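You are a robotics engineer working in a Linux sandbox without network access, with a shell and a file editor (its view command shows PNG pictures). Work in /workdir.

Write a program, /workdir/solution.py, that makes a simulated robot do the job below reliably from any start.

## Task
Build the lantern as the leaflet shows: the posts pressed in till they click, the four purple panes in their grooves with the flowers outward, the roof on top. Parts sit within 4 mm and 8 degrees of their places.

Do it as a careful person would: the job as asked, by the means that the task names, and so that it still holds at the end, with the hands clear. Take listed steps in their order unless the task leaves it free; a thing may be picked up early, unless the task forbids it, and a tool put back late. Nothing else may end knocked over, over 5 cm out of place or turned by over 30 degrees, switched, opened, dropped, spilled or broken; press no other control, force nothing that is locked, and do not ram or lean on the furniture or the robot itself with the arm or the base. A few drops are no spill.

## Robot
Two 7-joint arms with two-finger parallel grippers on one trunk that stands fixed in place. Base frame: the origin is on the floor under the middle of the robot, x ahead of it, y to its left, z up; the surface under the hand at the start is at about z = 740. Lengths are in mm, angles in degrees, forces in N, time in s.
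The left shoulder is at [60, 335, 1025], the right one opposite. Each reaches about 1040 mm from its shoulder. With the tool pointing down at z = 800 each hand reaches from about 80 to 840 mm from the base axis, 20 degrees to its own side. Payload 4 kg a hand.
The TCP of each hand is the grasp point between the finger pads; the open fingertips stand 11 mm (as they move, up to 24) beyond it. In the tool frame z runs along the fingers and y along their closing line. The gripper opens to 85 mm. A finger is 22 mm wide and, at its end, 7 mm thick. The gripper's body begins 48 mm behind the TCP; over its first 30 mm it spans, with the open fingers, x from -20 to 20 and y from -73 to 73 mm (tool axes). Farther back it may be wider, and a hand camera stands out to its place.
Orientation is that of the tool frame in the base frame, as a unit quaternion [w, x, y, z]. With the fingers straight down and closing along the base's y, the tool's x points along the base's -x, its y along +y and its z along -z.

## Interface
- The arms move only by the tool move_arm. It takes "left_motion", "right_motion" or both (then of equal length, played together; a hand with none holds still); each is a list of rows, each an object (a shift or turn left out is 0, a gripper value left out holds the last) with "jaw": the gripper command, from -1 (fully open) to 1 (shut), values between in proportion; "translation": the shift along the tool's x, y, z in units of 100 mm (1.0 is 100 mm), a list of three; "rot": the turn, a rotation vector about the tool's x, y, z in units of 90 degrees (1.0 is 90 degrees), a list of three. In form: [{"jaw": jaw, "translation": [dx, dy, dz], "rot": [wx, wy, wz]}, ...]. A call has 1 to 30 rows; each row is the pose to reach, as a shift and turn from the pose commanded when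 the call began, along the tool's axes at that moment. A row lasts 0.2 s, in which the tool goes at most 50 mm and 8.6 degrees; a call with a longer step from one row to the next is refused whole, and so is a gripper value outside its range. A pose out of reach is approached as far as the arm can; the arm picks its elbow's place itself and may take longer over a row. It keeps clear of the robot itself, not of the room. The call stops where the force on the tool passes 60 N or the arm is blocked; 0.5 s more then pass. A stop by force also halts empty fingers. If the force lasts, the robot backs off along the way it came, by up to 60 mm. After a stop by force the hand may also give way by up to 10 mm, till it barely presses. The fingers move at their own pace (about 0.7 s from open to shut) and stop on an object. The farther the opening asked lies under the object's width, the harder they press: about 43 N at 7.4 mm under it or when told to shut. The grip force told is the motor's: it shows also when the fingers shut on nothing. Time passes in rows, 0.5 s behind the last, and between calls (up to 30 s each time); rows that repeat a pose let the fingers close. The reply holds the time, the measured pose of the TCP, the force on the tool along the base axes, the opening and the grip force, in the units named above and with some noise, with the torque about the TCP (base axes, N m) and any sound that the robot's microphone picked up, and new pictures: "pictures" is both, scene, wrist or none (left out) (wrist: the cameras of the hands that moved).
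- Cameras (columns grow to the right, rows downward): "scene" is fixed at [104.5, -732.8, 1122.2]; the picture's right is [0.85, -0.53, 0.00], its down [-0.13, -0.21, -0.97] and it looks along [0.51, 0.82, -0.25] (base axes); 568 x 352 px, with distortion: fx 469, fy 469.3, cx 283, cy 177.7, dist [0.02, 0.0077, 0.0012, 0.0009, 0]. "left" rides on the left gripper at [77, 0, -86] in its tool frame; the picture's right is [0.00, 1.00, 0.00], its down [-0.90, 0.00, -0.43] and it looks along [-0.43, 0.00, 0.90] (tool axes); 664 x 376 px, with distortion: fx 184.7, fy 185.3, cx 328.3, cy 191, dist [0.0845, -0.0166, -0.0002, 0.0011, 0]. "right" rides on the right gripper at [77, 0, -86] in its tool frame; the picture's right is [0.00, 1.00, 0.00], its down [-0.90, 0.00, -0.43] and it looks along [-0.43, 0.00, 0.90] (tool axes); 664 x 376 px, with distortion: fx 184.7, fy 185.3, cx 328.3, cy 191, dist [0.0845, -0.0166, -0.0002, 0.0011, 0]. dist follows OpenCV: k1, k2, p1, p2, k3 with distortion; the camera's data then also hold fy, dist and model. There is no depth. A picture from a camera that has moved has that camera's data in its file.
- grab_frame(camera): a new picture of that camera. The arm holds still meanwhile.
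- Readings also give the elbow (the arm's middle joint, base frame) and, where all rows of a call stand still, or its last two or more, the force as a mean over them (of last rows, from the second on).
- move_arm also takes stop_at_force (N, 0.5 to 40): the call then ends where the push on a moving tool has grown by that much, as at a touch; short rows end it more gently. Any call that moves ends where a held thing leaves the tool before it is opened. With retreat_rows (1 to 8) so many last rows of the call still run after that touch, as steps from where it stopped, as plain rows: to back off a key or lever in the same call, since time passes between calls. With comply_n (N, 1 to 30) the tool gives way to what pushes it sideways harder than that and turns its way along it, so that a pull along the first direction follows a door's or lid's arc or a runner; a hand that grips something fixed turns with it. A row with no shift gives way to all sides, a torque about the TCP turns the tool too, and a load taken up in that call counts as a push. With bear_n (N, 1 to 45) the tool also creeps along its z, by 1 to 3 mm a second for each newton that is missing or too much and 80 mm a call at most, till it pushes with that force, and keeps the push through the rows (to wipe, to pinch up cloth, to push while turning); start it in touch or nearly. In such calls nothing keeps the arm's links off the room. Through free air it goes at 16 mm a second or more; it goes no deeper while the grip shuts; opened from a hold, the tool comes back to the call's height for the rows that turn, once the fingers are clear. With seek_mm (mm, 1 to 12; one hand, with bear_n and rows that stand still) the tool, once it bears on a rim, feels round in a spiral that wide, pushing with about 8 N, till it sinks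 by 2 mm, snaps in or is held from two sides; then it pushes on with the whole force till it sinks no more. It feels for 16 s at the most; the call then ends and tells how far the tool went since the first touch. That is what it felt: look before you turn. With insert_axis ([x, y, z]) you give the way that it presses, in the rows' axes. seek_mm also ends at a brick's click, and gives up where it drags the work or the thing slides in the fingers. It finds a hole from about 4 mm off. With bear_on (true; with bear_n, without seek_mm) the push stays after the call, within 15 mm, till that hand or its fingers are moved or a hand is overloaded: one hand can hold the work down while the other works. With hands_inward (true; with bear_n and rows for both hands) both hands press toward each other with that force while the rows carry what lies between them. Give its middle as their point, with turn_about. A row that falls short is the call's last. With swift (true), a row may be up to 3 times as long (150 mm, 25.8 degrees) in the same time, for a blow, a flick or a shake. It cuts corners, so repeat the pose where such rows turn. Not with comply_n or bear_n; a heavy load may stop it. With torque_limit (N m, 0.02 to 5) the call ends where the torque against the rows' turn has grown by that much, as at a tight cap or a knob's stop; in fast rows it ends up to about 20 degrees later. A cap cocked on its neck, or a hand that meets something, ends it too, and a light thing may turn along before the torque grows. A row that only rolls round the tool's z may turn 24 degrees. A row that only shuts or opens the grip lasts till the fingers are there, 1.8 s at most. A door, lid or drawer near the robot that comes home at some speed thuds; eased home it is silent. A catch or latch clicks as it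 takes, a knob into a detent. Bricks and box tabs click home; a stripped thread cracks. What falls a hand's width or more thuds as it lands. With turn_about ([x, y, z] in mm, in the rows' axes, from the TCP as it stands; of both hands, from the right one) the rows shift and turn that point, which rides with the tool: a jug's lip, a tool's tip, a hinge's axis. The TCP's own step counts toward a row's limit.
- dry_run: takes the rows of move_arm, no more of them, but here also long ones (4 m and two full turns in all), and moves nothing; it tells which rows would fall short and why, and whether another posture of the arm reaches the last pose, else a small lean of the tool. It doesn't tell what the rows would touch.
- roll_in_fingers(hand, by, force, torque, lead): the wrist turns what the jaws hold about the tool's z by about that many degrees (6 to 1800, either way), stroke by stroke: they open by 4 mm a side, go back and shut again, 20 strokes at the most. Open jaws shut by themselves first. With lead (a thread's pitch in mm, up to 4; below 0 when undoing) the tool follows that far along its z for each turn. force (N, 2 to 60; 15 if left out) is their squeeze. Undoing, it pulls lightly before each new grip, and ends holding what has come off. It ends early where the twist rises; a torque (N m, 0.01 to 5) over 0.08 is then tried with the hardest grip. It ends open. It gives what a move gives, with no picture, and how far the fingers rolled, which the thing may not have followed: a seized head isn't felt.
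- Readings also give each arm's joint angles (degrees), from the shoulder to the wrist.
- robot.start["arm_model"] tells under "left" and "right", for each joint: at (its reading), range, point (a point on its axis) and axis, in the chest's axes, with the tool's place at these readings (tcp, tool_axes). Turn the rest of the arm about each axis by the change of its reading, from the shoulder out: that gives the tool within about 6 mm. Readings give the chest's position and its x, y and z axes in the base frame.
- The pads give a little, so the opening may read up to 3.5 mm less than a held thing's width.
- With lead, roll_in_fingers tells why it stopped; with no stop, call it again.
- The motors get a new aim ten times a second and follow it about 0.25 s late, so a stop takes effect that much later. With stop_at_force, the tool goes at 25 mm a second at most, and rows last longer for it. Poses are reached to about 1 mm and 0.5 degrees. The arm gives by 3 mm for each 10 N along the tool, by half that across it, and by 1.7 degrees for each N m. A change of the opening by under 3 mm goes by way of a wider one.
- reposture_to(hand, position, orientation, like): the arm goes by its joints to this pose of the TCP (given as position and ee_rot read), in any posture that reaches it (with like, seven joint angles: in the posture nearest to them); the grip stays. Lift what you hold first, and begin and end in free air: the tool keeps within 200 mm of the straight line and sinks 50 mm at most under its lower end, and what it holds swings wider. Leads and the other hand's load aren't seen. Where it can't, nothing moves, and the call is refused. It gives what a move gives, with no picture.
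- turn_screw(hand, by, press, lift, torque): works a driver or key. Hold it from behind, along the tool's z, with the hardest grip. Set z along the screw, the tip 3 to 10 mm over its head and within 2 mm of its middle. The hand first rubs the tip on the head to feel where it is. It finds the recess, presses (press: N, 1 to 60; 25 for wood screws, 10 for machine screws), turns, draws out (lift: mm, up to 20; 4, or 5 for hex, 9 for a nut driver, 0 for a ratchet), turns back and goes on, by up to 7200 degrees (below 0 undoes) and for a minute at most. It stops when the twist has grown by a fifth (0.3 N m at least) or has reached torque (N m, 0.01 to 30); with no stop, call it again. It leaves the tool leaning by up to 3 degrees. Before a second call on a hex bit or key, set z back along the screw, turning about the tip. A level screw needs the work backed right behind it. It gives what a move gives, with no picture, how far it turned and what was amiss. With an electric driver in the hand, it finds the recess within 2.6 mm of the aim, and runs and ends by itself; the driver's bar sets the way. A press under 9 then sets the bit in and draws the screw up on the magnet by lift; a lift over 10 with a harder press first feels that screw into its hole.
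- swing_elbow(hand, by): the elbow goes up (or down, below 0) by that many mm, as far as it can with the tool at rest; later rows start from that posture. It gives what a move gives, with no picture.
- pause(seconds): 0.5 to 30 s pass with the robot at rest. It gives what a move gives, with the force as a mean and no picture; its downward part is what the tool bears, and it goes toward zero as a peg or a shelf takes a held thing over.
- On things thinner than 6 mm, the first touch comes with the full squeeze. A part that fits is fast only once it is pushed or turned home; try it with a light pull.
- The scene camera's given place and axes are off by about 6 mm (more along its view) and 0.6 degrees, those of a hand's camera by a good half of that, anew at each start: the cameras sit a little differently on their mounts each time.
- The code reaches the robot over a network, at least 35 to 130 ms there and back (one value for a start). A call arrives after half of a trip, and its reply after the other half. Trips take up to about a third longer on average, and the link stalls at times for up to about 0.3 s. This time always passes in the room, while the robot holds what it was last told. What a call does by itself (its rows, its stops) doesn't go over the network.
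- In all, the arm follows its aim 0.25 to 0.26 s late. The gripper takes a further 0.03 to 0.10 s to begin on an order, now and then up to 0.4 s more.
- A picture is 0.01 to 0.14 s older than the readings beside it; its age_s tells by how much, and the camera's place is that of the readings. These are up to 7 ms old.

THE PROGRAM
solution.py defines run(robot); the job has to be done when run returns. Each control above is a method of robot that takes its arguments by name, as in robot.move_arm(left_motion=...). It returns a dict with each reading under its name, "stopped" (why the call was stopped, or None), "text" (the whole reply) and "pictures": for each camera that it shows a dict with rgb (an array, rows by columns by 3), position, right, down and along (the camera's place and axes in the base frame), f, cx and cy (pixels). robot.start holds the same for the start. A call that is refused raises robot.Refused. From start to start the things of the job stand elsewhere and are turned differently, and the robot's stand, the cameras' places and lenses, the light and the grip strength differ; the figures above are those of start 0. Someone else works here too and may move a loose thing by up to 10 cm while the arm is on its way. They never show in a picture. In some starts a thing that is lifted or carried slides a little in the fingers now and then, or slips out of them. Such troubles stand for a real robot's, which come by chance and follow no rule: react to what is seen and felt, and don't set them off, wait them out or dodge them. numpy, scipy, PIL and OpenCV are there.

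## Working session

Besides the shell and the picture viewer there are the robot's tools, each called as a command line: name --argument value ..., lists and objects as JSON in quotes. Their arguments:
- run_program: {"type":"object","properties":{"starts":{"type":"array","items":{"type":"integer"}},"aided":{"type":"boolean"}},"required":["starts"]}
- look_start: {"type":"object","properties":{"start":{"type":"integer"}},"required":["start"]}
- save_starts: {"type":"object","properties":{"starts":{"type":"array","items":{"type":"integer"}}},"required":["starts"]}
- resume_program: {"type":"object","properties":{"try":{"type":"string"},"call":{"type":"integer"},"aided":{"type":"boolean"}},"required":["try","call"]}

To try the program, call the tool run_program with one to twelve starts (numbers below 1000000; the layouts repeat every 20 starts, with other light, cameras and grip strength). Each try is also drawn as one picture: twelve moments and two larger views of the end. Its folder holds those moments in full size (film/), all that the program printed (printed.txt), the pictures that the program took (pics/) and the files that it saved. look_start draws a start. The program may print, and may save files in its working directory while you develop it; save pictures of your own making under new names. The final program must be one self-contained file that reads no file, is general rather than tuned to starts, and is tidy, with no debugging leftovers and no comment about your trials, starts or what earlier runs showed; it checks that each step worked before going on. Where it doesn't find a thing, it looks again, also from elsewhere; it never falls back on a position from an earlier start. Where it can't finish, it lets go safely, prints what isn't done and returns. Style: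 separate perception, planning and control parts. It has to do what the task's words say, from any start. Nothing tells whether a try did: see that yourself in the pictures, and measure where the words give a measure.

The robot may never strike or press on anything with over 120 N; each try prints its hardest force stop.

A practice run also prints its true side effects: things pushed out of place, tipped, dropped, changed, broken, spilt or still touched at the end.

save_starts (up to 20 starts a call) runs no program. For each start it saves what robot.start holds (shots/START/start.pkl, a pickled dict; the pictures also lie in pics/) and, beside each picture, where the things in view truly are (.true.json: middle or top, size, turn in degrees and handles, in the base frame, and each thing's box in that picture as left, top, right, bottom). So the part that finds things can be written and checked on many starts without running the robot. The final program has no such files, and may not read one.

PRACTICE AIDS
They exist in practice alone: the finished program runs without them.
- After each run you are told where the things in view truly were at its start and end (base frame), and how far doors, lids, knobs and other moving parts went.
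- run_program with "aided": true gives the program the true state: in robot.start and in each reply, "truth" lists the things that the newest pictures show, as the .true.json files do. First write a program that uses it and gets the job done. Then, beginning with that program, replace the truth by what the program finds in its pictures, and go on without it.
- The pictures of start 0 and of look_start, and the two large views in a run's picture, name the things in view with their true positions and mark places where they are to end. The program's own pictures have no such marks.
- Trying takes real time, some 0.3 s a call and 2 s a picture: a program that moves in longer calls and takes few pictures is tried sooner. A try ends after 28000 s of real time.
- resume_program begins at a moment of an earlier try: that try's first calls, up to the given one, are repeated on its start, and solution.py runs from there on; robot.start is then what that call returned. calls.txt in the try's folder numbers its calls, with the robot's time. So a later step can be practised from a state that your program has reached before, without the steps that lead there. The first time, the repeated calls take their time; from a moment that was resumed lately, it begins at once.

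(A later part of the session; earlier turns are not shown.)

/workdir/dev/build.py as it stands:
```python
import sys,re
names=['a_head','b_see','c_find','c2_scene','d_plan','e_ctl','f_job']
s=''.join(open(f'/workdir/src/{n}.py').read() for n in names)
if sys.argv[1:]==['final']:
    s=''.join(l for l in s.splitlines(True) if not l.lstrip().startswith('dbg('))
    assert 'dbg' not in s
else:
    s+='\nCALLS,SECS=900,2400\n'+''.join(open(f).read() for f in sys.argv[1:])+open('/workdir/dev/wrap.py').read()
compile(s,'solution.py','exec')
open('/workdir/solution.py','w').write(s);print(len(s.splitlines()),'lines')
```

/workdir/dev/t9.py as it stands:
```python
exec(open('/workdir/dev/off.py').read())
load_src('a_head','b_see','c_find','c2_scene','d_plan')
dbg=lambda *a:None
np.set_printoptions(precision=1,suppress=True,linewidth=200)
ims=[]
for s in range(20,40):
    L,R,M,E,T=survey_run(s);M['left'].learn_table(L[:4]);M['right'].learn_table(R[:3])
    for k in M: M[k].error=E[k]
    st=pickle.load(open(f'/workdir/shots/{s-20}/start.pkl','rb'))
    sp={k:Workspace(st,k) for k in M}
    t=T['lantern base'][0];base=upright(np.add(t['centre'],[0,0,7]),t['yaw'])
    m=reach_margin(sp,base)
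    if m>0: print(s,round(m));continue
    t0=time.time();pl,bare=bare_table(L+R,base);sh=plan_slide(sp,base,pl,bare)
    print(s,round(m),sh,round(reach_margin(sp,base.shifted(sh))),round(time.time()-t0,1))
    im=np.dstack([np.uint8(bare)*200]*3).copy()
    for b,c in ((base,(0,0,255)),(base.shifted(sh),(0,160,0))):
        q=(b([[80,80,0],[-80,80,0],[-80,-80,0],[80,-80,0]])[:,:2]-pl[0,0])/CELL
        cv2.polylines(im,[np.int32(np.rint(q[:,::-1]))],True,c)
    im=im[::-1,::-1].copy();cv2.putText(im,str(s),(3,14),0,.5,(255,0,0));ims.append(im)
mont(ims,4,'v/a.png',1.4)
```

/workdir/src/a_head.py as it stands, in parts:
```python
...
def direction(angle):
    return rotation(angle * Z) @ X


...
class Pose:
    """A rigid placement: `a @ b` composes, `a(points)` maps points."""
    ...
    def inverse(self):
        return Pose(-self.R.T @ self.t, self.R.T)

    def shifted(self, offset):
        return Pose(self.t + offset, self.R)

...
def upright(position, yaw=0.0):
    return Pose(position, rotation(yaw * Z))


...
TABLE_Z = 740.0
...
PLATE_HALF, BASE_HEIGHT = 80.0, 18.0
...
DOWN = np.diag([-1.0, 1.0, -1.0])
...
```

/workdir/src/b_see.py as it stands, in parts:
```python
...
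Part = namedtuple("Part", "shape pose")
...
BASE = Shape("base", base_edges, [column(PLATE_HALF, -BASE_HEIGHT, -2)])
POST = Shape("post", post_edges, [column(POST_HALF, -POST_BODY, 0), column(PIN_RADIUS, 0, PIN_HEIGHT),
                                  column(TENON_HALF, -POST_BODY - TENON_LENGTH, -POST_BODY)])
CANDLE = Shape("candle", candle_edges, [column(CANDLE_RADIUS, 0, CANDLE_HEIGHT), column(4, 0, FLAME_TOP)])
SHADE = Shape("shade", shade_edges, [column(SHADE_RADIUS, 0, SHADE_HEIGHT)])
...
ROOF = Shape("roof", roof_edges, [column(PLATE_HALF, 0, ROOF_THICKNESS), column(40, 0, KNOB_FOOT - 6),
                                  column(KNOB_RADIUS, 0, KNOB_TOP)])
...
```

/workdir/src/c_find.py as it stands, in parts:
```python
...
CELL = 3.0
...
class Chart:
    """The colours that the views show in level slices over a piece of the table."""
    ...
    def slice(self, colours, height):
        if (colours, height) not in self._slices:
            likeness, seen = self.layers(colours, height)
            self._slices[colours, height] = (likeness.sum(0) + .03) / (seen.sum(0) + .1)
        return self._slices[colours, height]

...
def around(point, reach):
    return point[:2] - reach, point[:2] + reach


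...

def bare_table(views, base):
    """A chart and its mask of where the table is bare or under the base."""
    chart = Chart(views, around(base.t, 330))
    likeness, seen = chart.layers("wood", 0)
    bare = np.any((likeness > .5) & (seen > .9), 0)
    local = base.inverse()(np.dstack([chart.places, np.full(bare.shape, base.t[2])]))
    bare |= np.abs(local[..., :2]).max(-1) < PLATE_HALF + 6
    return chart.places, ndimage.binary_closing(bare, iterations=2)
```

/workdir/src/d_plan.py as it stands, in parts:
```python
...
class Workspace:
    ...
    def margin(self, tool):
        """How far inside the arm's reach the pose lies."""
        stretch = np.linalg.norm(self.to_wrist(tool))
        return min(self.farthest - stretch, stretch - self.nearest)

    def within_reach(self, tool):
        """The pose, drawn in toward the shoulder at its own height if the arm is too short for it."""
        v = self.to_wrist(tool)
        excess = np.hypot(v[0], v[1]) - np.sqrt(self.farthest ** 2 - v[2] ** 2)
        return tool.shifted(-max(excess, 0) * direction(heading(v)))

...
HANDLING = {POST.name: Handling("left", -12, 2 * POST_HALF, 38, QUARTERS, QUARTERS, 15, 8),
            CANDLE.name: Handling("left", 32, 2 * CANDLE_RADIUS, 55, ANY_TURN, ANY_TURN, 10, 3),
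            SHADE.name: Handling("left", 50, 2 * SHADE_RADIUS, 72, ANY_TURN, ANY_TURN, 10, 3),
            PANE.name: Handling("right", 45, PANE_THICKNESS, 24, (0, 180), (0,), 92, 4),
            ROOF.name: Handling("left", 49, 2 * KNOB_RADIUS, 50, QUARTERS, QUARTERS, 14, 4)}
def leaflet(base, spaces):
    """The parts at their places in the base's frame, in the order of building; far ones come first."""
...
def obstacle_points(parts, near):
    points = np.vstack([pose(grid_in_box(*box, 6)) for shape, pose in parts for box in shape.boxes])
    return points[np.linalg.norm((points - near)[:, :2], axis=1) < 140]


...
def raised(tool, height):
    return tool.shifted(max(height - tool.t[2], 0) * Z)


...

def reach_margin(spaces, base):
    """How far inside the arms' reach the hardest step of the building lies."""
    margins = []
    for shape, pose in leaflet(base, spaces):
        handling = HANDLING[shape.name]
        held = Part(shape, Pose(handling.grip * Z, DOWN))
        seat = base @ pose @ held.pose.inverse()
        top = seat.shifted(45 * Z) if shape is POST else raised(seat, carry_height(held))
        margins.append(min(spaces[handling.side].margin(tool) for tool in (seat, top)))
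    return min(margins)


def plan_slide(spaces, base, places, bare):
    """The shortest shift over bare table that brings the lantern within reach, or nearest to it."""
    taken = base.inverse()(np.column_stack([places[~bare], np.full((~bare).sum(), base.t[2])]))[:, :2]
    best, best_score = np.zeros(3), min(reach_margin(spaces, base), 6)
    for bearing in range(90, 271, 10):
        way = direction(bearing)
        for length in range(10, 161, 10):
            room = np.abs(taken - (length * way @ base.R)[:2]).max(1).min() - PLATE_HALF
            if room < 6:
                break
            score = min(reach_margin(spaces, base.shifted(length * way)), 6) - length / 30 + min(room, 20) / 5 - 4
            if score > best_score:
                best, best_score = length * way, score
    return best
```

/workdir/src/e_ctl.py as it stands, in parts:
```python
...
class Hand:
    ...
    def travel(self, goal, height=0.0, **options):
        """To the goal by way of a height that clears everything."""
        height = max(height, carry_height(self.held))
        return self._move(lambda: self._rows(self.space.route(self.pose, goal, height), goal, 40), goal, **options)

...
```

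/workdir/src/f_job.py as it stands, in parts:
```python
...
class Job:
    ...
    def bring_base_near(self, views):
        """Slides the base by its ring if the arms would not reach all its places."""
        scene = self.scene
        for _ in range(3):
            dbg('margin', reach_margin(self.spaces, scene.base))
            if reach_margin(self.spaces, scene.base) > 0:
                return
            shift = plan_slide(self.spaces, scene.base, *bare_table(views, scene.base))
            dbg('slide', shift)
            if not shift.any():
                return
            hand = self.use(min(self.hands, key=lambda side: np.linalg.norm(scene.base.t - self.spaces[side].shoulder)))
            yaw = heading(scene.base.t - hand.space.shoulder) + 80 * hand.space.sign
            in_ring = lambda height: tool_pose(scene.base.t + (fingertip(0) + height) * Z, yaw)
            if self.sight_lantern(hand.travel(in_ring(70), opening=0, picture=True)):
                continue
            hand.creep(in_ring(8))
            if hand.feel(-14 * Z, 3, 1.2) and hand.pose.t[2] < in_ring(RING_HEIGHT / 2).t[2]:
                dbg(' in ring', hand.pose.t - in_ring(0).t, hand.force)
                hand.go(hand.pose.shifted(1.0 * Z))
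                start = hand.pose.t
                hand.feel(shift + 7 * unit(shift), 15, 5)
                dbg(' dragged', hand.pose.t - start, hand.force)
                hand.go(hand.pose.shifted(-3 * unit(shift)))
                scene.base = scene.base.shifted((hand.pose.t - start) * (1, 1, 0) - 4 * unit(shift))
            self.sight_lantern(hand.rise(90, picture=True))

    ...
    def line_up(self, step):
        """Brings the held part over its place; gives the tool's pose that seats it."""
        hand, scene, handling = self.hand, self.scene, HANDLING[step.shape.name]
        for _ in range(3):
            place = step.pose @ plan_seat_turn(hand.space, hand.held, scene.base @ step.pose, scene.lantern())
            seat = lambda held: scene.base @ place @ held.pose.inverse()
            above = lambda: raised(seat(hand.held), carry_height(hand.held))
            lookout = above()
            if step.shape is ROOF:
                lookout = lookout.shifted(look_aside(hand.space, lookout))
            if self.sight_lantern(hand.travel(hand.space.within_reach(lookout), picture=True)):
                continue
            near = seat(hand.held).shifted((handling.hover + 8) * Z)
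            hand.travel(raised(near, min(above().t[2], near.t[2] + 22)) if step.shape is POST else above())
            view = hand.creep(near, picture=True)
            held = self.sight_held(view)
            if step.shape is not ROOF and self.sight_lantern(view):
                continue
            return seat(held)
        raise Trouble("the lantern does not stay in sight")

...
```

View /workdir/v/a.png

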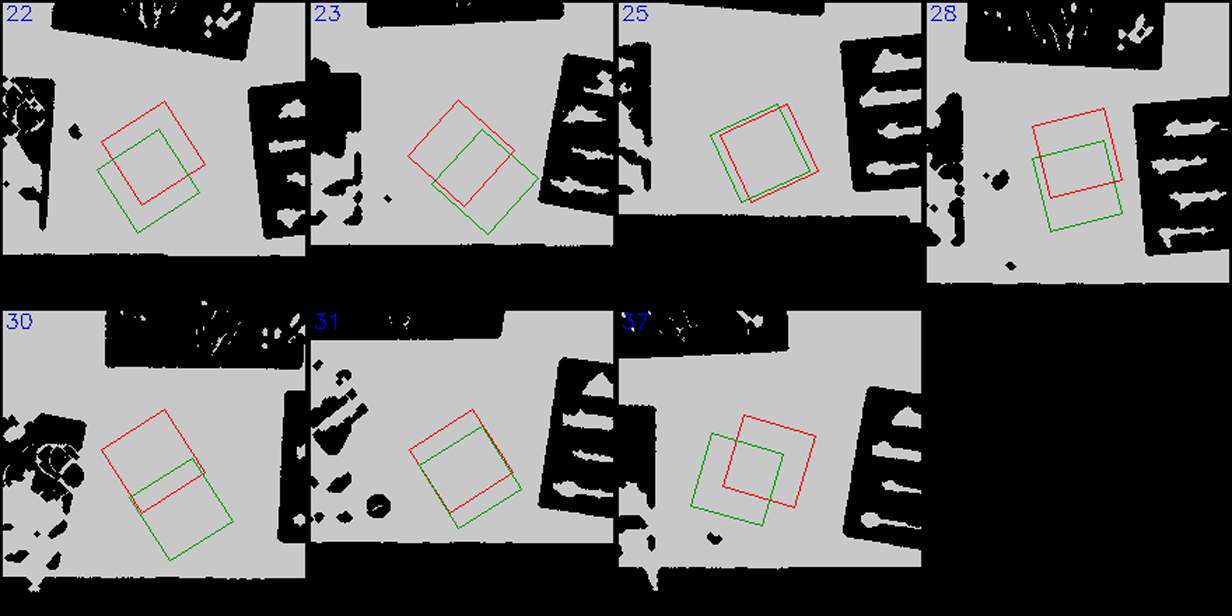

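```bash
cd /workdir; python3 - <<'E'
p='src/c_find.py';s=open(p).read()
a=s.index('def bare_table')
s=s[:a]+'''def cluttered_places(views, base):
    """The places round the base where the views show something else than bare table."""
    chart = Chart(views, around(base.t, 330), [Part(BASE, base)])
    places = np.dstack([chart.places, np.full(chart.places.shape[:2], TABLE_Z)])
    under_base = np.abs(base.inverse()(places)[..., :2]).max(-1) < PLATE_HALF + 8
    return places[ndimage.binary_opening((chart.slice("wood", 0) < .4) & ~under_base, iterations=2)]
'''
open(p,'w').write(s)
p='src/d_plan.py';s=open(p).read()
a=s.index('def reach_margin')
s=s[:a]+'''def reach_margin(spaces, base):
    """How far inside the arms' reach the hardest step of the building lies."""
    margins = []
    for shape, pose in leaflet(base, spaces):
        handling = HANDLING[shape.name]
        for height in (0, handling.hover + 10):
            margins.append(spaces[handling.side].margin(base @ pose @ Pose((handling.grip + height) * Z, DOWN)))
    return min(margins)


def plan_slide(spaces, base, clutter, loose):
    """A short shift over bare table that brings the lantern within reach, or nearest to it."""
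    def gap(points, shift):
        return np.abs(base.shifted(shift).inverse()(points)[:, :2]).max(1, initial=0).min(initial=200) - PLATE_HALF

    parts = np.vstack([np.empty((0, 3)), *map(box_corners, loose)])
    best, best_score = np.zeros(3), min(reach_margin(spaces, base), 10)
    for bearing in range(90, 271, 10):
        for length in range(10, 161, 10):
            shift = length * direction(bearing)
            room, elbow_room = gap(clutter, shift), gap(parts, shift)
            if min(room, elbow_room) < min(6, gap(clutter, 0 * shift) - 1):
                break
            score = (min(reach_margin(spaces, base.shifted(shift)), 10) - length / 30
                     - max(0, 20 - room) / 4 - max(0, 50 - elbow_room) / 4)
            if score > best_score:
                best, best_score = shift, score
    return best
'''
open(p,'w').write(s)
p='src/f_job.py';s=open(p).read()
s=s.replace("plan_slide(self.spaces, scene.base, *bare_table(views, scene.base))","plan_slide(self.spaces, scene.base, clutter, scene.loose)")
s=s.replace('''        scene = self.scene
        for _ in range(3):
            dbg('margin\'''','''        scene, clutter = self.scene, cluttered_places(views, self.scene.base)
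        for _ in range(3):
            dbg('margin\'''')
s=s.replace('''            hand.travel(raised(near, min(above().t[2], near.t[2] + 22)) if step.shape is POST else above())
''','''            hand.travel(hand.space.within_reach(above()))
''')
open(p,'w').write(s)
p='dev/t9.py';s=open(p).read()
s=s.replace("pl,bare=bare_table(L+R,base);sh=plan_slide(sp,base,pl,bare)","cl=cluttered_places(L+R,base);lo=[Part(sh,upright(np.add(T[n][0]['centre'],[0,0,-dz]),T[n][0]['yaw'])) for sh,n,dz in ((CANDLE,'battery candle',20),(SHADE,'amber shade',30),(ROOF,'lantern roof',23))];sh=plan_slide(sp,base,cl,lo);pl=np.array([[base.t[:2]-330]]);bare=np.ones((221,221),bool);ij=np.int32(np.rint((np.vstack([cl]+[obstacle_points([p],p.pose.t) for p in lo])[:,:2]-pl[0,0])/CELL)).clip(0,220);bare[ij[:,0],ij[:,1]]=0")
open(p,'w').write(s)
E
timeout 500 python3 dev/t9.py; python3 dev/build.py
```

```text
20 18
21 139
22 -32 [-47.   17.1   0. ] 16 0.7
23 -69 [-69.3 -40.    0. ] 5 0.8
24 31
25 4
26 107
27 42
28 -36 [-60.   0.   0.] 13 0.9
29 52
30 -85 [-103.4  -37.6    0. ] 15 1.0
31 -12 [-30.   0.   0.] 11 0.8
32 114
33 73
34 107
35 49
36 39
37 -58 [  0. 110.   0.] 12 0.9
38 21
39 40
1473 lines
```

View /workdir/v/a.png

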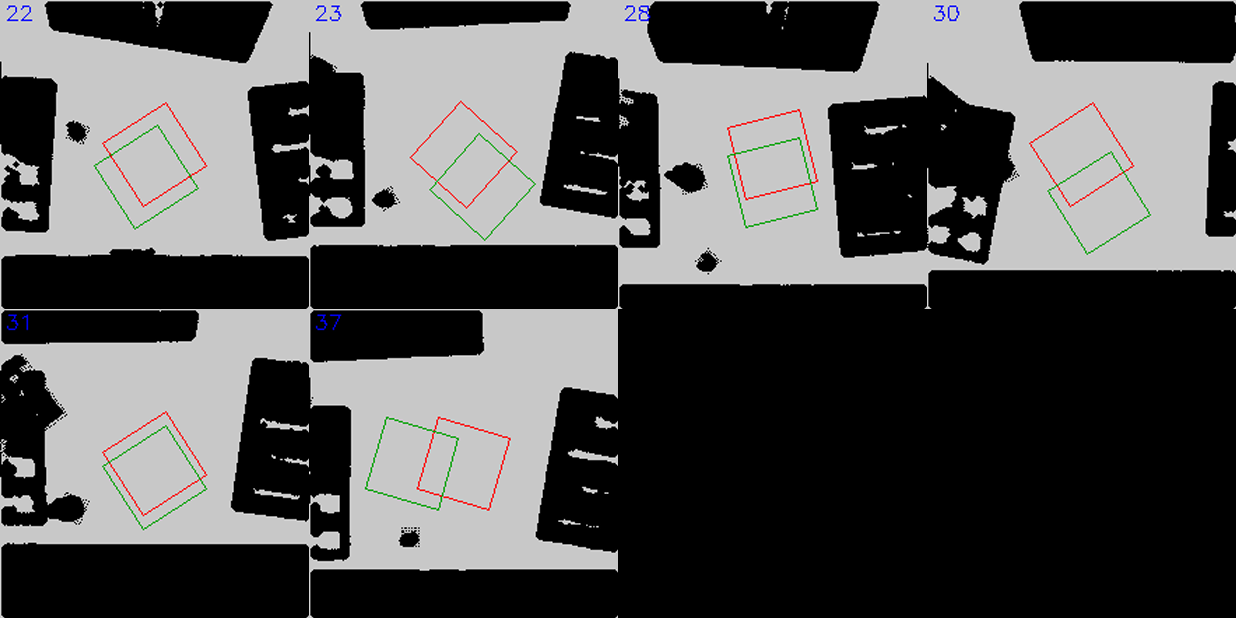

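run_program --starts '[40,41,42,43,44,45]' --aided true

```text
start 40: the program ran to its end; ended at 702 s after 294 calls; force stops 0; side effects: none; picture: runs/010_start40/film.png
truly, at the start (base frame, mm): lantern base middle [542.0, 14.0, 751.0], turned -49.0 degrees; battery candle middle [382.0, 110.0, 760.0], turned -68.0 degrees; amber shade middle [611.0, 491.0, 778.0], turned 146.0 degrees; purple pane middle [434.0, -230.0, 812.0], turned -98.0 degrees; purple pane middle [500.0, -269.0, 812.0], turned -98.0 degrees; purple pane middle [573.0, -248.0, 812.0], turned -98.0 degrees; purple pane middle [638.0, -287.0, 812.0], turned -98.0 degrees; lantern roof middle [643.0, 267.0, 771.0], turned -5.0 degrees; grooved post middle [414.0, 372.0, 821.0], turned -97.0 degrees; grooved post middle [405.0, 297.0, 821.0], turned -97.0 degrees; grooved post middle [488.0, 363.0, 821.0], turned -97.0 degrees; grooved post middle [480.0, 288.0, 821.0], turned -97.0 degrees; pane board middle [542.0, -297.0, 754.0], turned -98.0 degrees; post board middle [536.0, 377.0, 750.0], turned -97.0 degrees
truly, at the end (base frame, mm): lantern base middle [543.0, 14.0, 751.0], turned -49.0 degrees; amber shade middle [544.0, 14.0, 788.0], turned 93.0 degrees; purple pane middle [592.0, 56.0, 818.0], turned 131.0 degrees; purple pane middle [585.0, -36.0, 818.0], turned 41.0 degrees; purple pane middle [501.0, 63.0, 818.0], turned -139.0 degrees; purple pane middle [494.0, -28.0, 818.0], turned -49.0 degrees; lantern roof middle [543.0, 14.0, 905.0], turned -49.0 degrees; grooved post middle [537.0, -77.0, 818.0], turned -138.0 degrees; grooved post middle [634.0, 8.0, 818.0], turned -139.0 degrees; grooved post middle [452.0, 20.0, 818.0], turned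 -139.0 degrees; post board middle [536.0, 377.0, 750.0], turned -97.0 degrees; pane board middle [542.0, -297.0, 754.0], turned -98.0 degrees

start 41: the program ran to its end; ended at 339 s after 139 calls; force stops 0; side effects: lantern pane0 is still touched; picture: runs/010_start41/film.png
truly, at the start (base frame, mm): lantern base middle [364.0, 18.0, 751.0], turned -66.0 degrees; battery candle middle [365.0, 436.0, 768.0], turned -61.0 degrees; amber shade middle [461.0, 448.0, 778.0], turned 25.0 degrees; purple pane middle [328.0, -217.0, 812.0], turned -98.0 degrees; purple pane middle [393.0, -257.0, 812.0], turned -98.0 degrees; purple pane middle [466.0, -238.0, 812.0], turned -98.0 degrees; purple pane middle [531.0, -278.0, 812.0], turned -98.0 degrees; lantern roof middle [533.0, 261.0, 771.0], turned -100.0 degrees; grooved post middle [339.0, 360.0, 821.0], turned -95.0 degrees; grooved post middle [333.0, 286.0, 821.0], turned -95.0 degrees; grooved post middle [414.0, 354.0, 821.0], turned -95.0 degrees; grooved post middle [408.0, 279.0, 821.0], turned -95.0 degrees; pane board middle [434.0, -286.0, 754.0], turned -98.0 degrees; lantern leaflet middle [795.0, 23.0, 873.0], turned -77.0 degrees; post board middle [461.0, 370.0, 750.0], turned -95.0 degrees
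truly, at the end (base frame, mm): lantern base middle [365.0, 18.0, 751.0], turned -66.0 degrees; battery candle middle [365.0, 18.0, 778.0], turned 175.0 degrees; amber shade middle [366.0, 18.0, 788.0], turned -42.0 degrees; purple pane middle [403.0, -25.0, 1050.0], turned 150.0 degrees; purple pane middle [393.0, -257.0, 812.0], turned -98.0 degrees; purple pane middle [466.0, -238.0, 812.0], turned -98.0 degrees; purple pane middle [531.0, -278.0, 812.0], turned -98.0 degrees; lantern roof middle [533.0, 261.0, 771.0], turned -100.0 degrees; grooved post middle [332.0, -67.0, 818.0], turned -156.0 degrees; grooved post middle [450.0, -14.0, 818.0], turned -155.0 degrees; grooved post middle [279.0, 50.0, 818.0], turned -156.0 degrees; grooved post middle [397.0, 103.0, 818.0], turned -156.0 degrees; post board middle [461.0, 370.0, 750.0], turned -95.0 degrees; pane board middle [435.0, -286.0, 754.0], turned -98.0 degrees
Not done: the right arm fell short of its goal; still missing: pane, pane, pane, pane, roof.

start 42: the program ran to its end; ended at 819 s after 335 calls; force stops 0; side effects: lantern pane0 is still touched; picture: runs/010_start42/film.png
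truly, at the start (base frame, mm): lantern base middle [603.0, -23.0, 751.0], turned 33.0 degrees; battery candle middle [650.0, 141.0, 760.0], turned -113.0 degrees; amber shade middle [670.0, 242.0, 778.0], turned -21.0 degrees; purple pane middle [475.0, -331.0, 812.0], turned -83.0 degrees; purple pane middle [548.0, -353.0, 812.0], turned -83.0 degrees; purple pane middle [614.0, -315.0, 812.0], turned -83.0 degrees; purple pane middle [687.0, -336.0, 812.0], turned -83.0 degrees; lantern roof middle [716.0, 408.0, 771.0], turned -85.0 degrees; grooved post middle [484.0, 313.0, 821.0], turned -94.0 degrees; grooved post middle [479.0, 238.0, 821.0], turned -94.0 degrees; grooved post middle [559.0, 308.0, 821.0], turned -94.0 degrees; grooved post middle [554.0, 233.0, 821.0], turned -94.0 degrees; pane board middle [596.0, -370.0, 754.0], turned -83.0 degrees; post board middle [605.0, 325.0, 750.0], turned -94.0 degrees
truly, at the end (base frame, mm): lantern base middle [552.0, -8.0, 751.0], turned 32.0 degrees; battery candle middle [552.0, -8.0, 778.0], turned 70.0 degrees; amber shade middle [551.0, -8.0, 788.0], turned -64.0 degrees; purple pane middle [607.0, 26.0, 913.0], turned 122.0 degrees; purple pane middle [548.0, -353.0, 812.0], turned -83.0 degrees; purple pane middle [614.0, -315.0, 812.0], turned -83.0 degrees; purple pane middle [687.0, -336.0, 812.0], turned -83.0 degrees; lantern roof middle [716.0, 408.0, 771.0], turned -85.0 degrees; grooved post middle [531.0, -97.0, 818.0], turned -147.0 degrees; grooved post middle [641.0, -29.0, 818.0], turned -148.0 degrees; grooved post middle [463.0, 12.0, 818.0], turned -148.0 degrees; grooved post middle [572.0, 81.0, 818.0], turned -148.0 degrees; lantern leaflet middle [926.0, -27.0, 873.0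], turned -100.0 degrees; post board middle [605.0, 325.0, 750.0], turned -94.0 degrees; pane board middle [596.0, -370.0, 754.0], turned -83.0 degrees
Not done: the pane does not go in; still missing: pane, pane, pane, pane, roof.

start 43: the program ran to its end; ended at 547 s after 219 calls; force stops 0; side effects: none; picture: runs/010_start43/film.png
truly, at the start (base frame, mm): lantern base middle [581.0, 117.0, 751.0], turned 48.0 degrees; battery candle middle [487.0, 281.0, 760.0], turned 29.0 degrees; amber shade middle [526.0, 673.0, 770.0], turned -167.0 degrees; purple pane middle [507.0, -129.0, 812.0], turned -100.0 degrees; purple pane middle [571.0, -171.0, 812.0], turned -100.0 degrees; purple pane middle [645.0, -154.0, 812.0], turned -100.0 degrees; purple pane middle [709.0, -196.0, 812.0], turned -100.0 degrees; lantern roof middle [734.0, 497.0, 771.0], turned 152.0 degrees; grooved post middle [470.0, 440.0, 821.0], turned -90.0 degrees; grooved post middle [470.0, 365.0, 821.0], turned -90.0 degrees; grooved post middle [545.0, 440.0, 821.0], turned -90.0 degrees; grooved post middle [545.0, 365.0, 821.0], turned -90.0 degrees; pane board middle [612.0, -201.0, 754.0], turned -100.0 degrees; post board middle [590.0, 460.0, 750.0], turned -90.0 degrees
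truly, at the end (base frame, mm): lantern base middle [511.0, 73.0, 751.0], turned 50.0 degrees; purple pane middle [469.0, 24.0, 818.0], turned -40.0 degrees; lantern roof middle [512.0, 72.0, 905.0], turned 140.0 degrees; grooved post middle [602.0, 81.0, 818.0], turned -129.0 degrees; grooved post middle [520.0, -18.0, 818.0], turned -130.0 degrees; grooved post middle [421.0, 64.0, 818.0], turned -129.0 degrees; post board middle [590.0, 460.0, 750.0], turned -90.0 degrees

start 44: the program ran to its end; ended at 510 s after 208 calls; force stops 0; side effects: none; picture: runs/010_start44/film.png
truly, at the start (base frame, mm): lantern base middle [515.0, -31.0, 751.0], turned -101.0 degrees; battery candle middle [545.0, 453.0, 760.0], turned 22.0 degrees; amber shade middle [625.0, 123.0, 778.0], turned 49.0 degrees; purple pane middle [496.0, -255.0, 812.0], turned -105.0 degrees; purple pane middle [556.0, -302.0, 812.0], turned -105.0 degrees; purple pane middle [632.0, -290.0, 812.0], turned -105.0 degrees; purple pane middle [692.0, -337.0, 812.0], turned -105.0 degrees; lantern roof middle [707.0, 311.0, 771.0], turned 179.0 degrees; grooved post middle [467.0, 227.0, 821.0], turned -93.0 degrees; grooved post middle [463.0, 153.0, 821.0], turned -93.0 degrees; grooved post middle [542.0, 223.0, 821.0], turned -93.0 degrees; grooved post middle [537.0, 148.0, 821.0], turned -93.0 degrees; post board middle [588.0, 241.0, 750.0], turned -93.0 degrees; pane board middle [595.0, -335.0, 754.0], turned -105.0 degrees
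truly, at the end (base frame, mm): lantern base middle [515.0, -33.0, 751.0], turned -101.0 degrees; amber shade middle [515.0, -33.0, 788.0], turned 99.0 degrees; purple pane middle [578.0, -46.0, 818.0], turned 79.0 degrees; purple pane middle [528.0, 30.0, 818.0], turned 170.0 degrees; purple pane middle [502.0, -96.0, 818.0], turned -10.0 degrees; lantern roof middle [514.0, -33.0, 905.0], turned 169.0 degrees; grooved post middle [590.0, 19.0, 818.0], turned -101.0 degrees; grooved post middle [567.0, -108.0, 818.0], turned -101.0 degrees; grooved post middle [463.0, 42.0, 818.0], turned -100.0 degrees; grooved post middle [440.0, -84.0, 818.0], turned -100.0 degrees

start 45: the program ran to its end; ended at 145 s after 41 calls; force stops 0; side effects: none; picture: runs/010_start45/film.png
truly, at the start (base frame, mm): lantern base middle [518.0, -72.0, 751.0], turned 25.0 degrees; battery candle middle [681.0, 411.0, 768.0], turned -70.0 degrees; amber shade middle [448.0, 367.0, 778.0], turned 136.0 degrees; purple pane middle [486.0, -325.0, 812.0], turned -85.0 degrees; purple pane middle [558.0, -348.0, 812.0], turned -85.0 degrees; purple pane middle [625.0, -312.0, 812.0], turned -85.0 degrees; purple pane middle [698.0, -336.0, 812.0], turned -85.0 degrees; lantern roof middle [665.0, 290.0, 771.0], turned -90.0 degrees; grooved post middle [470.0, 290.0, 821.0], turned -90.0 degrees; grooved post middle [470.0, 215.0, 821.0], turned -90.0 degrees; grooved post middle [545.0, 290.0, 821.0], turned -90.0 degrees; grooved post middle [545.0, 215.0, 821.0], turned -90.0 degrees; pane board middle [606.0, -367.0, 754.0], turned -85.0 degrees; post board middle [590.0, 310.0, 750.0], turned -90.0 degrees
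truly, at the end (base frame, mm): lantern base middle [518.0, -72.0, 751.0], turned 25.0 degrees; battery candle middle [681.0, 411.0, 768.0], turned -70.0 degrees; amber shade middle [448.0, 367.0, 778.0], turned 136.0 degrees; purple pane middle [486.0, -325.0, 812.0], turned -85.0 degrees; purple pane middle [558.0, -348.0, 812.0], turned -85.0 degrees; purple pane middle [625.0, -312.0, 812.0], turned -85.0 degrees; purple pane middle [698.0, -336.0, 812.0], turned -85.0 degrees; lantern roof middle [665.0, 290.0, 771.0], turned -90.0 degrees; grooved post middle [470.0, 290.0, 821.0], turned -90.0 degrees; grooved post middle [575.0, -93.0, 829.0], turned -155.0 degrees; grooved post middle [545.0, 290.0, 821.0], turned -90.0 degrees; grooved post middle [545.0, 215.0, 821.0], turned -90.0 degrees; pane board middle [606.0, -367.0, 754.0], turned -85.0 degrees
Not done: the post left the fingers; still missing: post, post, post, post, candle, shade, pane, pane, pane, pane, roof.
```

```bash
cd /workdir; tail -n 12 runs/010_start45/dbg.txt | cut -c1-200; echo; grep -n -A12 'TROUBLE' runs/010_start41/dbg.txt | head -30 | cut -c1-200; echo; grep -h -c . runs/010_start4*/dbg.txt; tail -qn1 runs/010_start4*/dbg.txt; grep -H -E 'TROUBLE|NOT SEAT|not seen' runs/010_start4*/dbg.txt | cut -c1-150
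```

```text
[19 63] calibrated right ([517.9 -72.7 758. ] y24.8 t0.0) [ 1.36 -0.36 -3.18  0.04  0.46  0.13] [0.98 0.   1.   0.88 0.84 0.98 0.96 0.98]
[19 63] stock pane ([ 697.5 -336.   812.3] y95.5 t0.1) ([ 624.8 -312.2  812.7] y95.4 t0.5) ([ 559.  -348.8  810.9] y95.2 t0.5) ([ 485.5 -325.1  810.9] y95.2 t0.4)
[19 63] margin 4.49
[21 82]   confirm post ([469.9 215.7 884.4] y-0.2 t0.1) 0.92 0.92
[23 85]   confirm post ([469.8 215.7 884.4] y0.1 t0.0) 0.93 0.93
[25 90] grip ([470.  215.9 872.8] y-90.2 t179.9) 18.1 [-0.05  0.15 -0.07]
[26 91]    held 0.89 0.85 [ 0.05  0.11  0.01 -0.04  0.05  0.01] [-0.06  0.21  1.27 -0.02  0.1   0.05]
[27 95]   track ([518.5 -73.3 758. ] y24.8 t0.0) 0.85 244
[29 100]   >> heard: thud stopped in row 17 (left hand): the held thing left the tool
[29 100] TROUBLE post the post left the fingers
[29 100] LOST
[41 145] calls 41 wall 144 cpu 19

90:[129 330] TROUBLE pane the right arm fell short of its goal
91:[132 333] TROUBLE pane the right arm fell short of its goal
92:[135 336] TROUBLE pane the right arm fell short of its goal
93:[139 339] TROUBLE pane the right arm fell short of its goal
94-[139 339] calls 139 wall 367 cpu 22

220
94
216
147
128
18
[294 702] calls 294 wall 782 cpu 29
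[139 339] calls 139 wall 367 cpu 22
[335 818] calls 335 wall 985 cpu 29
[219 546] calls 219 wall 571 cpu 26
[208 510] calls 208 wall 554 cpu 26
[41 145] calls 41 wall 144 cpu 19
runs/010_start40/dbg.txt:[141 350] TROUBLE shade the shade does not go in
runs/010_start40/dbg.txt:[179 431] TROUBLE shade the shade does not go in
runs/010_start41/dbg.txt:[129 330] TROUBLE pane the right arm fell short of its goal
runs/010_start41/dbg.txt:[132 333] TROUBLE pane the right arm fell short of its goal
runs/010_start41/dbg.txt:[135 336] TROUBLE pane the right arm fell short of its goal
runs/010_start41/dbg.txt:[139 339] TROUBLE pane the right arm fell short of its goal
runs/010_start42/dbg.txt:[96 262]    held part not seen
runs/010_start42/dbg.txt:[178 463] TROUBLE pane the pane does not go in
runs/010_start42/dbg.txt:[231 582] TROUBLE pane the pane does not go in
runs/010_start42/dbg.txt:[282 700] TROUBLE pane the pane does not go in
runs/010_start42/dbg.txt:[335 818] TROUBLE pane the pane does not go in
runs/010_start43/dbg.txt:[163 418]   NOT SEATED
runs/010_start45/dbg.txt:[29 100] TROUBLE post the post left the fingers
```

```bash
cd /workdir; cut -c1-190 runs/010_start44/dbg.txt
```

```text
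[7 29] base ([516.9 -36.2 758. ] y78.9 t0.0)
[10 41] calibrated left ([515.1 -31.4 758. ] y79.4 t0.0) [ 2.74  3.07 -4.27  0.14  0.51 -0.11] [0.   0.   0.   0.86 0.98 0.98 0.96 0.81]
[10 41] stock post ([537.5 148.5 884.6] y-4.1 t0.1) ([462.4 152.5 884.7] y-3.4 t0.1) ([466.2 227.2 884.8] y-3.2 t0.1) ([541.3 223.2 884.7] y-3.7 t0.0)
[10 41] stock candle ([545.8 453.6 740. ] y-0.1 t4.4)
[10 41] stock shade ([625.9 123.3 746.7] y-0.0 t1.2)
[10 41] stock roof ([707.  311.1 747.2] y-1.3 t0.4)
[19 74] calibrated right ([515.2 -31.7 758. ] y79.3 t0.0) [ 1.93 -1.53 -1.5  -0.46  0.28  0.16] [0.98 0.   1.   0.68 0.93 0.96 0.99 0.99]
[19 74] stock pane ([ 691.1 -337.4  812.4] y75.4 t0.6) ([ 495.3 -255.5  811.2] y75.3 t0.0) ([ 630.9 -290.7  812.4] y75.6 t1.2) ([ 556.2 -302.5  811.1] y75.3 t0.6)
[19 74] margin 29.96
[21 92]   confirm post ([462.3 153.5 884.7] y-3.2 t0.1) 0.95 0.95
[23 95]   confirm post ([462.3 153.4 884.7] y-3.3 t0.0) 0.94 0.92
[26 101] grip ([462.2 153.1 872.9] y-93.3 t179.8) 17.8 [-0.13 -0.04  0.01]
[27 102]    held 0.86 0.84 [ 0.05  0.06  0.01 -0.06  0.06  0.01] [-0.57  0.11 -0.8  -0.13  0.84  0.02]
[28 106]   track ([515.1 -32.5 758. ] y79.4 t0.0) 0.81 195
[31 114]    held 0.99 0.91 [ 0.09  0.09  0.01 -0.05  0.08  0.01] [-0.73  0.16 -1.35 -0.07  1.12  0.03]
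[31 114]   track ([515. -31. 758.] y79.3 t0.0) 0.94 118
[33 117]  settled [ 0.29  0.21 14.82]
[34 121]   >> heard: snap stopped in row 18 (left hand): TOUCH
[34 121]  felt True [0.09 0.41 0.22] [-0.4  0.7  0.1]
[37 125]   track ([514.9 -31.2 758. ] y79.2 t0.0) 0.87 280
[37 125]   inspect post ([0.6 0.1 0.8] y0.0 t0.4) 1.0 123
[38 128]   confirm post ([466.5 228.3 884.8] y-3.3 t0.1) 0.91 0.91
[40 130]   confirm post ([466.5 228.4 884.8] y-3.3 t0.0) 0.91 0.91
[43 136] grip ([466.7 228.2 872.6] y-93.5 t179.9) 18.4 [-0.05 -0.12  0.01]
[44 138]    held 0.91 0.97 [ 0.    0.1   0.01 -0.04  0.04  0.01] [-1.7   0.21  1.83  0.02  0.85  0.06]
[45 141]   track ([514.7 -32.  758. ] y79.3 t0.0) 0.84 355
[48 150]    held 0.96 0.99 [ 0.05  0.14  0.01 -0.08  0.06  0.02] [-1.1   0.24  0.24 -0.08  0.9   0.06]
[48 150]   track ([514.8 -31.6 758. ] y79.2 t0.0) 0.85 277
[50 152]  settled [ 0.14 -0.21 15.37]
[51 156]   >> heard: snap stopped in row 17 (left hand): TOUCH
[51 156]  felt True [ 0.24 -0.01 -0.03] [0.4 0.2 1. ]
[54 160]   track ([514.7 -31.9 758. ] y79.3 t0.0) 0.87 419
[54 160]   inspect post ([0.4 0.1 0.7] y-0.4 t0.2) 1.0 123
[55 162]   confirm post ([537.3 149.2 884.6] y-3.2 t0.1) 0.93 0.93
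[57 164]   confirm post ([537.2 149.3 884.6] y-2.9 t0.0) 0.94 0.96
[59 169] grip ([536.6 149.4 871.9] y-93.1 t179.7) 17.8 [ 0.59 -0.22  0.  ]
[60 170]    held 0.85 0.82 [0.06 0.03 0.02 0.03 0.06 0.  ] [-1.05  0.1   1.33  0.14  0.77  0.04]
[61 174]   track ([514.8 -31.7 758. ] y79.4 t0.0) 0.89 348
[64 182]    held 0.92 0.93 [ 0.08  0.04  0.02 -0.02  0.08  0.01] [-1.24  0.08  0.35 -0.01  1.15  0.03]
[64 182]   track ([514.9 -31.1 758. ] y79.7 t0.0) 0.92 244
[67 185]  settled [-0.15  0.4  15.47]
[68 189]   >> heard: snap stopped in row 16 (left hand): TOUCH
[68 189]  felt True [ 0.35 -0.2   0.17] [0.3 2.1 0.5]
[71 193]   track ([515.3 -32.2 758. ] y79.6 t0.0) 0.93 412
[71 193]   inspect post ([ 0.3 -0.1  0.7] y-0.3 t0.1) 0.98 123
[72 196]   confirm post ([541.2 224.  884.7] y-3.5 t0.0) 0.95 0.95
[74 199]   confirm post ([541.3 224.1 884.7] y-3.4 t0.0) 0.95 0.95
[76 204] grip ([541.  223.9 873.4] y-93.4 t179.8) 18.0 [-0.09  0.19  0.2 ]
[77 206]    held 0.92 0.79 [ 0.07  0.06  0.01 -0.06  0.07  0.01] [-2.6   0.06  1.91 -0.16  4.08  0.03]
[78 209]   track ([515.3 -32.9 758. ] y79.5 t0.0) 0.92 613
[81 217]    held 0.76 0.75 [ 0.05  0.05  0.01 -0.04  0.06  0.01] [-1.15  0.07  0.37 -0.06  0.88  0.03]
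[81 217]   track ([515.2 -32.1 758. ] y79.6 t0.0) 0.92 451
[85 222]  settled [-0.14 -0.62 13.49]
[86 225]   >> heard: snap stopped in row 16 (left hand): TOUCH
[86 225]  felt True [0.36 0.28 0.29] [0.  0.  1.6]
[89 230]   track ([515.2 -32.4 758. ] y79.5 t0.0) 0.92 620
[89 230]   inspect post ([ 0.1 -0.   0.7] y0.2 t0.2) 0.86 123
[90 233]   confirm candle ([544.6 457.9 737.7] y0.3 t9.6) 0.93 0.93
[92 240]   confirm candle ([544.8 456.1 739.1] y0.3 t5.4) 0.86 0.86
[95 246] grip ([544.9 453.3 770.9] y-89.6 t174.6) 36.7 [ 0.1   0.24 -0.1 ]
[96 247]    held 0.75 0.66 [-0.23  0.02 -0.11  0.    0.01 -0.  ] [-0.69  0.03 -0.74  0.01  1.98 -0.  ]
[97 252]   track ([515.3 -32.4 758. ] y79.5 t0.0) 0.89 461
[99 259]    held 0.8 0.86 [-0.25  0.02 -0.13  0.    0.03 -0.  ] [-0.65  0.07 -1.17 -0.02  2.72  0.  ]
[99 259]   track ([515.1 -31.9 758. ] y79.5 t0.0) 0.77 274
[100 260]  settled [0.46 0.11 9.97]
[101 263]   >> stopped in row 9 (left hand): TOUCH
[101 263]  felt True [0.46 1.01 0.47] [0.9 0.4 0.5]
[104 267]   track ([515.3 -32.  758. ] y79.5 t0.0) 0.88 494
[104 267]   inspect candle ([ 1.5 -0.  -1. ] y0.0 t2.6) 0.93 125
[105 270]   confirm shade ([625.  122.4 748.4] y-0.0 t0.4) 0.86 0.87
[107 276]   confirm shade ([625.5 122.8 747.8] y-0.0 t0.7) 0.82 0.8
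[110 281] grip ([625.6 122.5 798. ] y-150.1 t179.8) 52.7 [ 0.25 -0.05  0.03]
[111 283]    held 0.63 0.59 [-0.09  0.03  0.16  0.01 -0.22  0.  ] [ 2.25 -0.02 -4.2   0.1  -1.83  0.  ]
[112 286]   track ([515.3 -32.  758. ] y79.5 t0.0) 0.87 428
[114 294]    held 0.7 0.74 [-0.45  0.06  0.08  0.   -0.25 -0.  ] [ 3.71  0.18 -5.91 -0.11 -0.22 -0.  ]
[114 294]   track ([515.1 -32.2 758. ] y79.5 t0.0) 0.78 307
[115 295]  settled [-0.06  0.33 10.92]
[116 298]   >> stopped in row 10 (left hand): TOUCH
[116 298]  felt True [-0.16  0.03  0.02] [-0.9 -0.5  0.8]
[119 303]   track ([515.4 -32.1 758. ] y79.6 t0.0) 0.89 593
[119 303]   inspect shade ([-0.5  1.1  0.2] y-0.0 t1.0) 0.86 170
[122 314]   confirm pane ([ 496.5 -255.   811.2] y75.3 t0.0) 0.97 0.97
[126 322] grip ([ 496.6 -256.   856.8] y-104.8 t179.6) 0.9 [ 0.1   0.12 -0.01]
[129 332]   track ([514.6 -32.9 758. ] y79.4 t0.0) 0.85 566
[131 336]   track ([514.6 -32.8 758. ] y79.4 t0.0) 0.88 543
[133 338]  settled [ 0.42  0.33 92.86]
[136 348]   >> stopped in row 10 (right hand): TOUCH
[136 348]  felt True [-0.18  0.43 -1.04] [0.8 0.5 0.4]
[139 353]   track ([514.3 -32.7 758. ] y79.4 t0.0) 0.93 518
[139 353]   inspect pane ([0.9 0.2 0.2] y-0.1 t0.1) 0.84 79
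[140 356]   confirm pane ([ 556.2 -302.6  811.1] y75.5 t0.0) 0.97 0.97
[144 364] grip ([ 556.1 -302.6  856.6] y75.6 t179.9) 0.9 [-0.34 -0.42  0.38]
[146 370]   track ([514.6 -32.6 758. ] y79.4 t0.0) 0.94 525
[148 375]   track ([514.5 -32.9 758. ] y79.4 t0.0) 0.96 497
[150 377]  settled [-0.35  0.09 91.73]
[153 386]   >> stopped in row 9 (right hand): TOUCH
[153 386]  felt True [-0.05 -0.01 -0.97] [ 0.1 -0.2  1. ]
[156 391]   track ([514.3 -33.4 758. ] y79.4 t0.0) 0.94 483
[156 391]   inspect pane ([0.7 0.4 0. ] y0.0 t0.2) 0.79 84
[157 395]   confirm pane ([ 631.3 -290.8  812.3] y75.5 t0.3) 0.94 0.94
[161 403] grip ([ 631.3 -291.1  857.8] y75.3 t179.8) 1.2 [ 0.48 -0.02 -0.05]
[163 409]   track ([515.1 -32.8 758. ] y79.5 t0.0) 0.97 389
[165 414]   track ([515.3 -32.8 758. ] y79.5 t0.0) 0.97 347
[167 416]  settled [-0.52 -0.17 91.6 ]
[170 426]   >> stopped in row 9 (right hand): TOUCH
[170 426]  felt True [-0.92 -0.07  0.6 ] [-0.4 -0.3  0.3]
[173 430]   track ([515.4 -32.4 758. ] y79.4 t0.0) 0.95 416
[173 430]   inspect pane ([ 1.2  0.5 -0.5] y0.2 t0.1) 0.9 89
[174 434]   confirm pane ([ 691.3 -337.7  812.3] y75.5 t0.1) 0.96 0.96
[178 442] grip ([ 692.1 -338.   858.4] y75.5 t179.8) 0.9 [ 0.13 -0.22  0.06]
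[180 448]   track ([514.7 -33.2 758. ] y79.5 t0.0) 0.94 335
[182 452]   track ([515.1 -33.2 758. ] y79.5 t0.0) 0.96 337
[183 453]  settled [-0.15 -0.31 92.08]
[186 463]   >> stopped in row 8 (right hand): TOUCH
[186 463]  felt True [ 0.35 -0.51  0.48] [ 0.4 -0.3  0.2]
[189 468]   track ([515.3 -33.3 758. ] y79.4 t0.0) 0.93 372
[189 468]   inspect pane ([ 1.1 -0.3 -0.8] y-0.0 t0.0) 0.95 88
[191 474]   confirm roof ([706.5 311.3 749. ] y-1.3 t0.4) 0.93 0.93
[193 481]   confirm roof ([706.5 311.5 749.3] y-1.3 t0.4) 0.93 0.94
[195 485] grip ([707.  310.6 797.3] y-91.5 t179.7) 24.9 [ 0.02 -0.1   0.18]
[196 486]    held 0.93 0.99 [-0.35  0.   -0.55  0.11  0.16 -0.  ] [-0.44 -0.03 -1.17  0.1   0.2   0.06]
[197 491]   track ([515.5 -32.3 758. ] y79.6 t0.0) 0.96 281
[199 494]    held 0.78 0.87 [-0.31 -0.   -0.43  0.24  0.07 -0.01] [-0.43 -0.03 -1.16  0.08  0.14  0.08]
[203 498]  settled [-0.29 -0.35 13.62]
[204 502]   >> stopped in row 14 (left hand): TOUCH
[204 502]  felt True [-0.69 -0.55  0.72] [-0.5  0.7  1.2]
[207 506]   inspect roof ([-0.9  1.   1.4] y-0.3 t0.3) 0.93 192
[208 510] calls 208 wall 554 cpu 26
```

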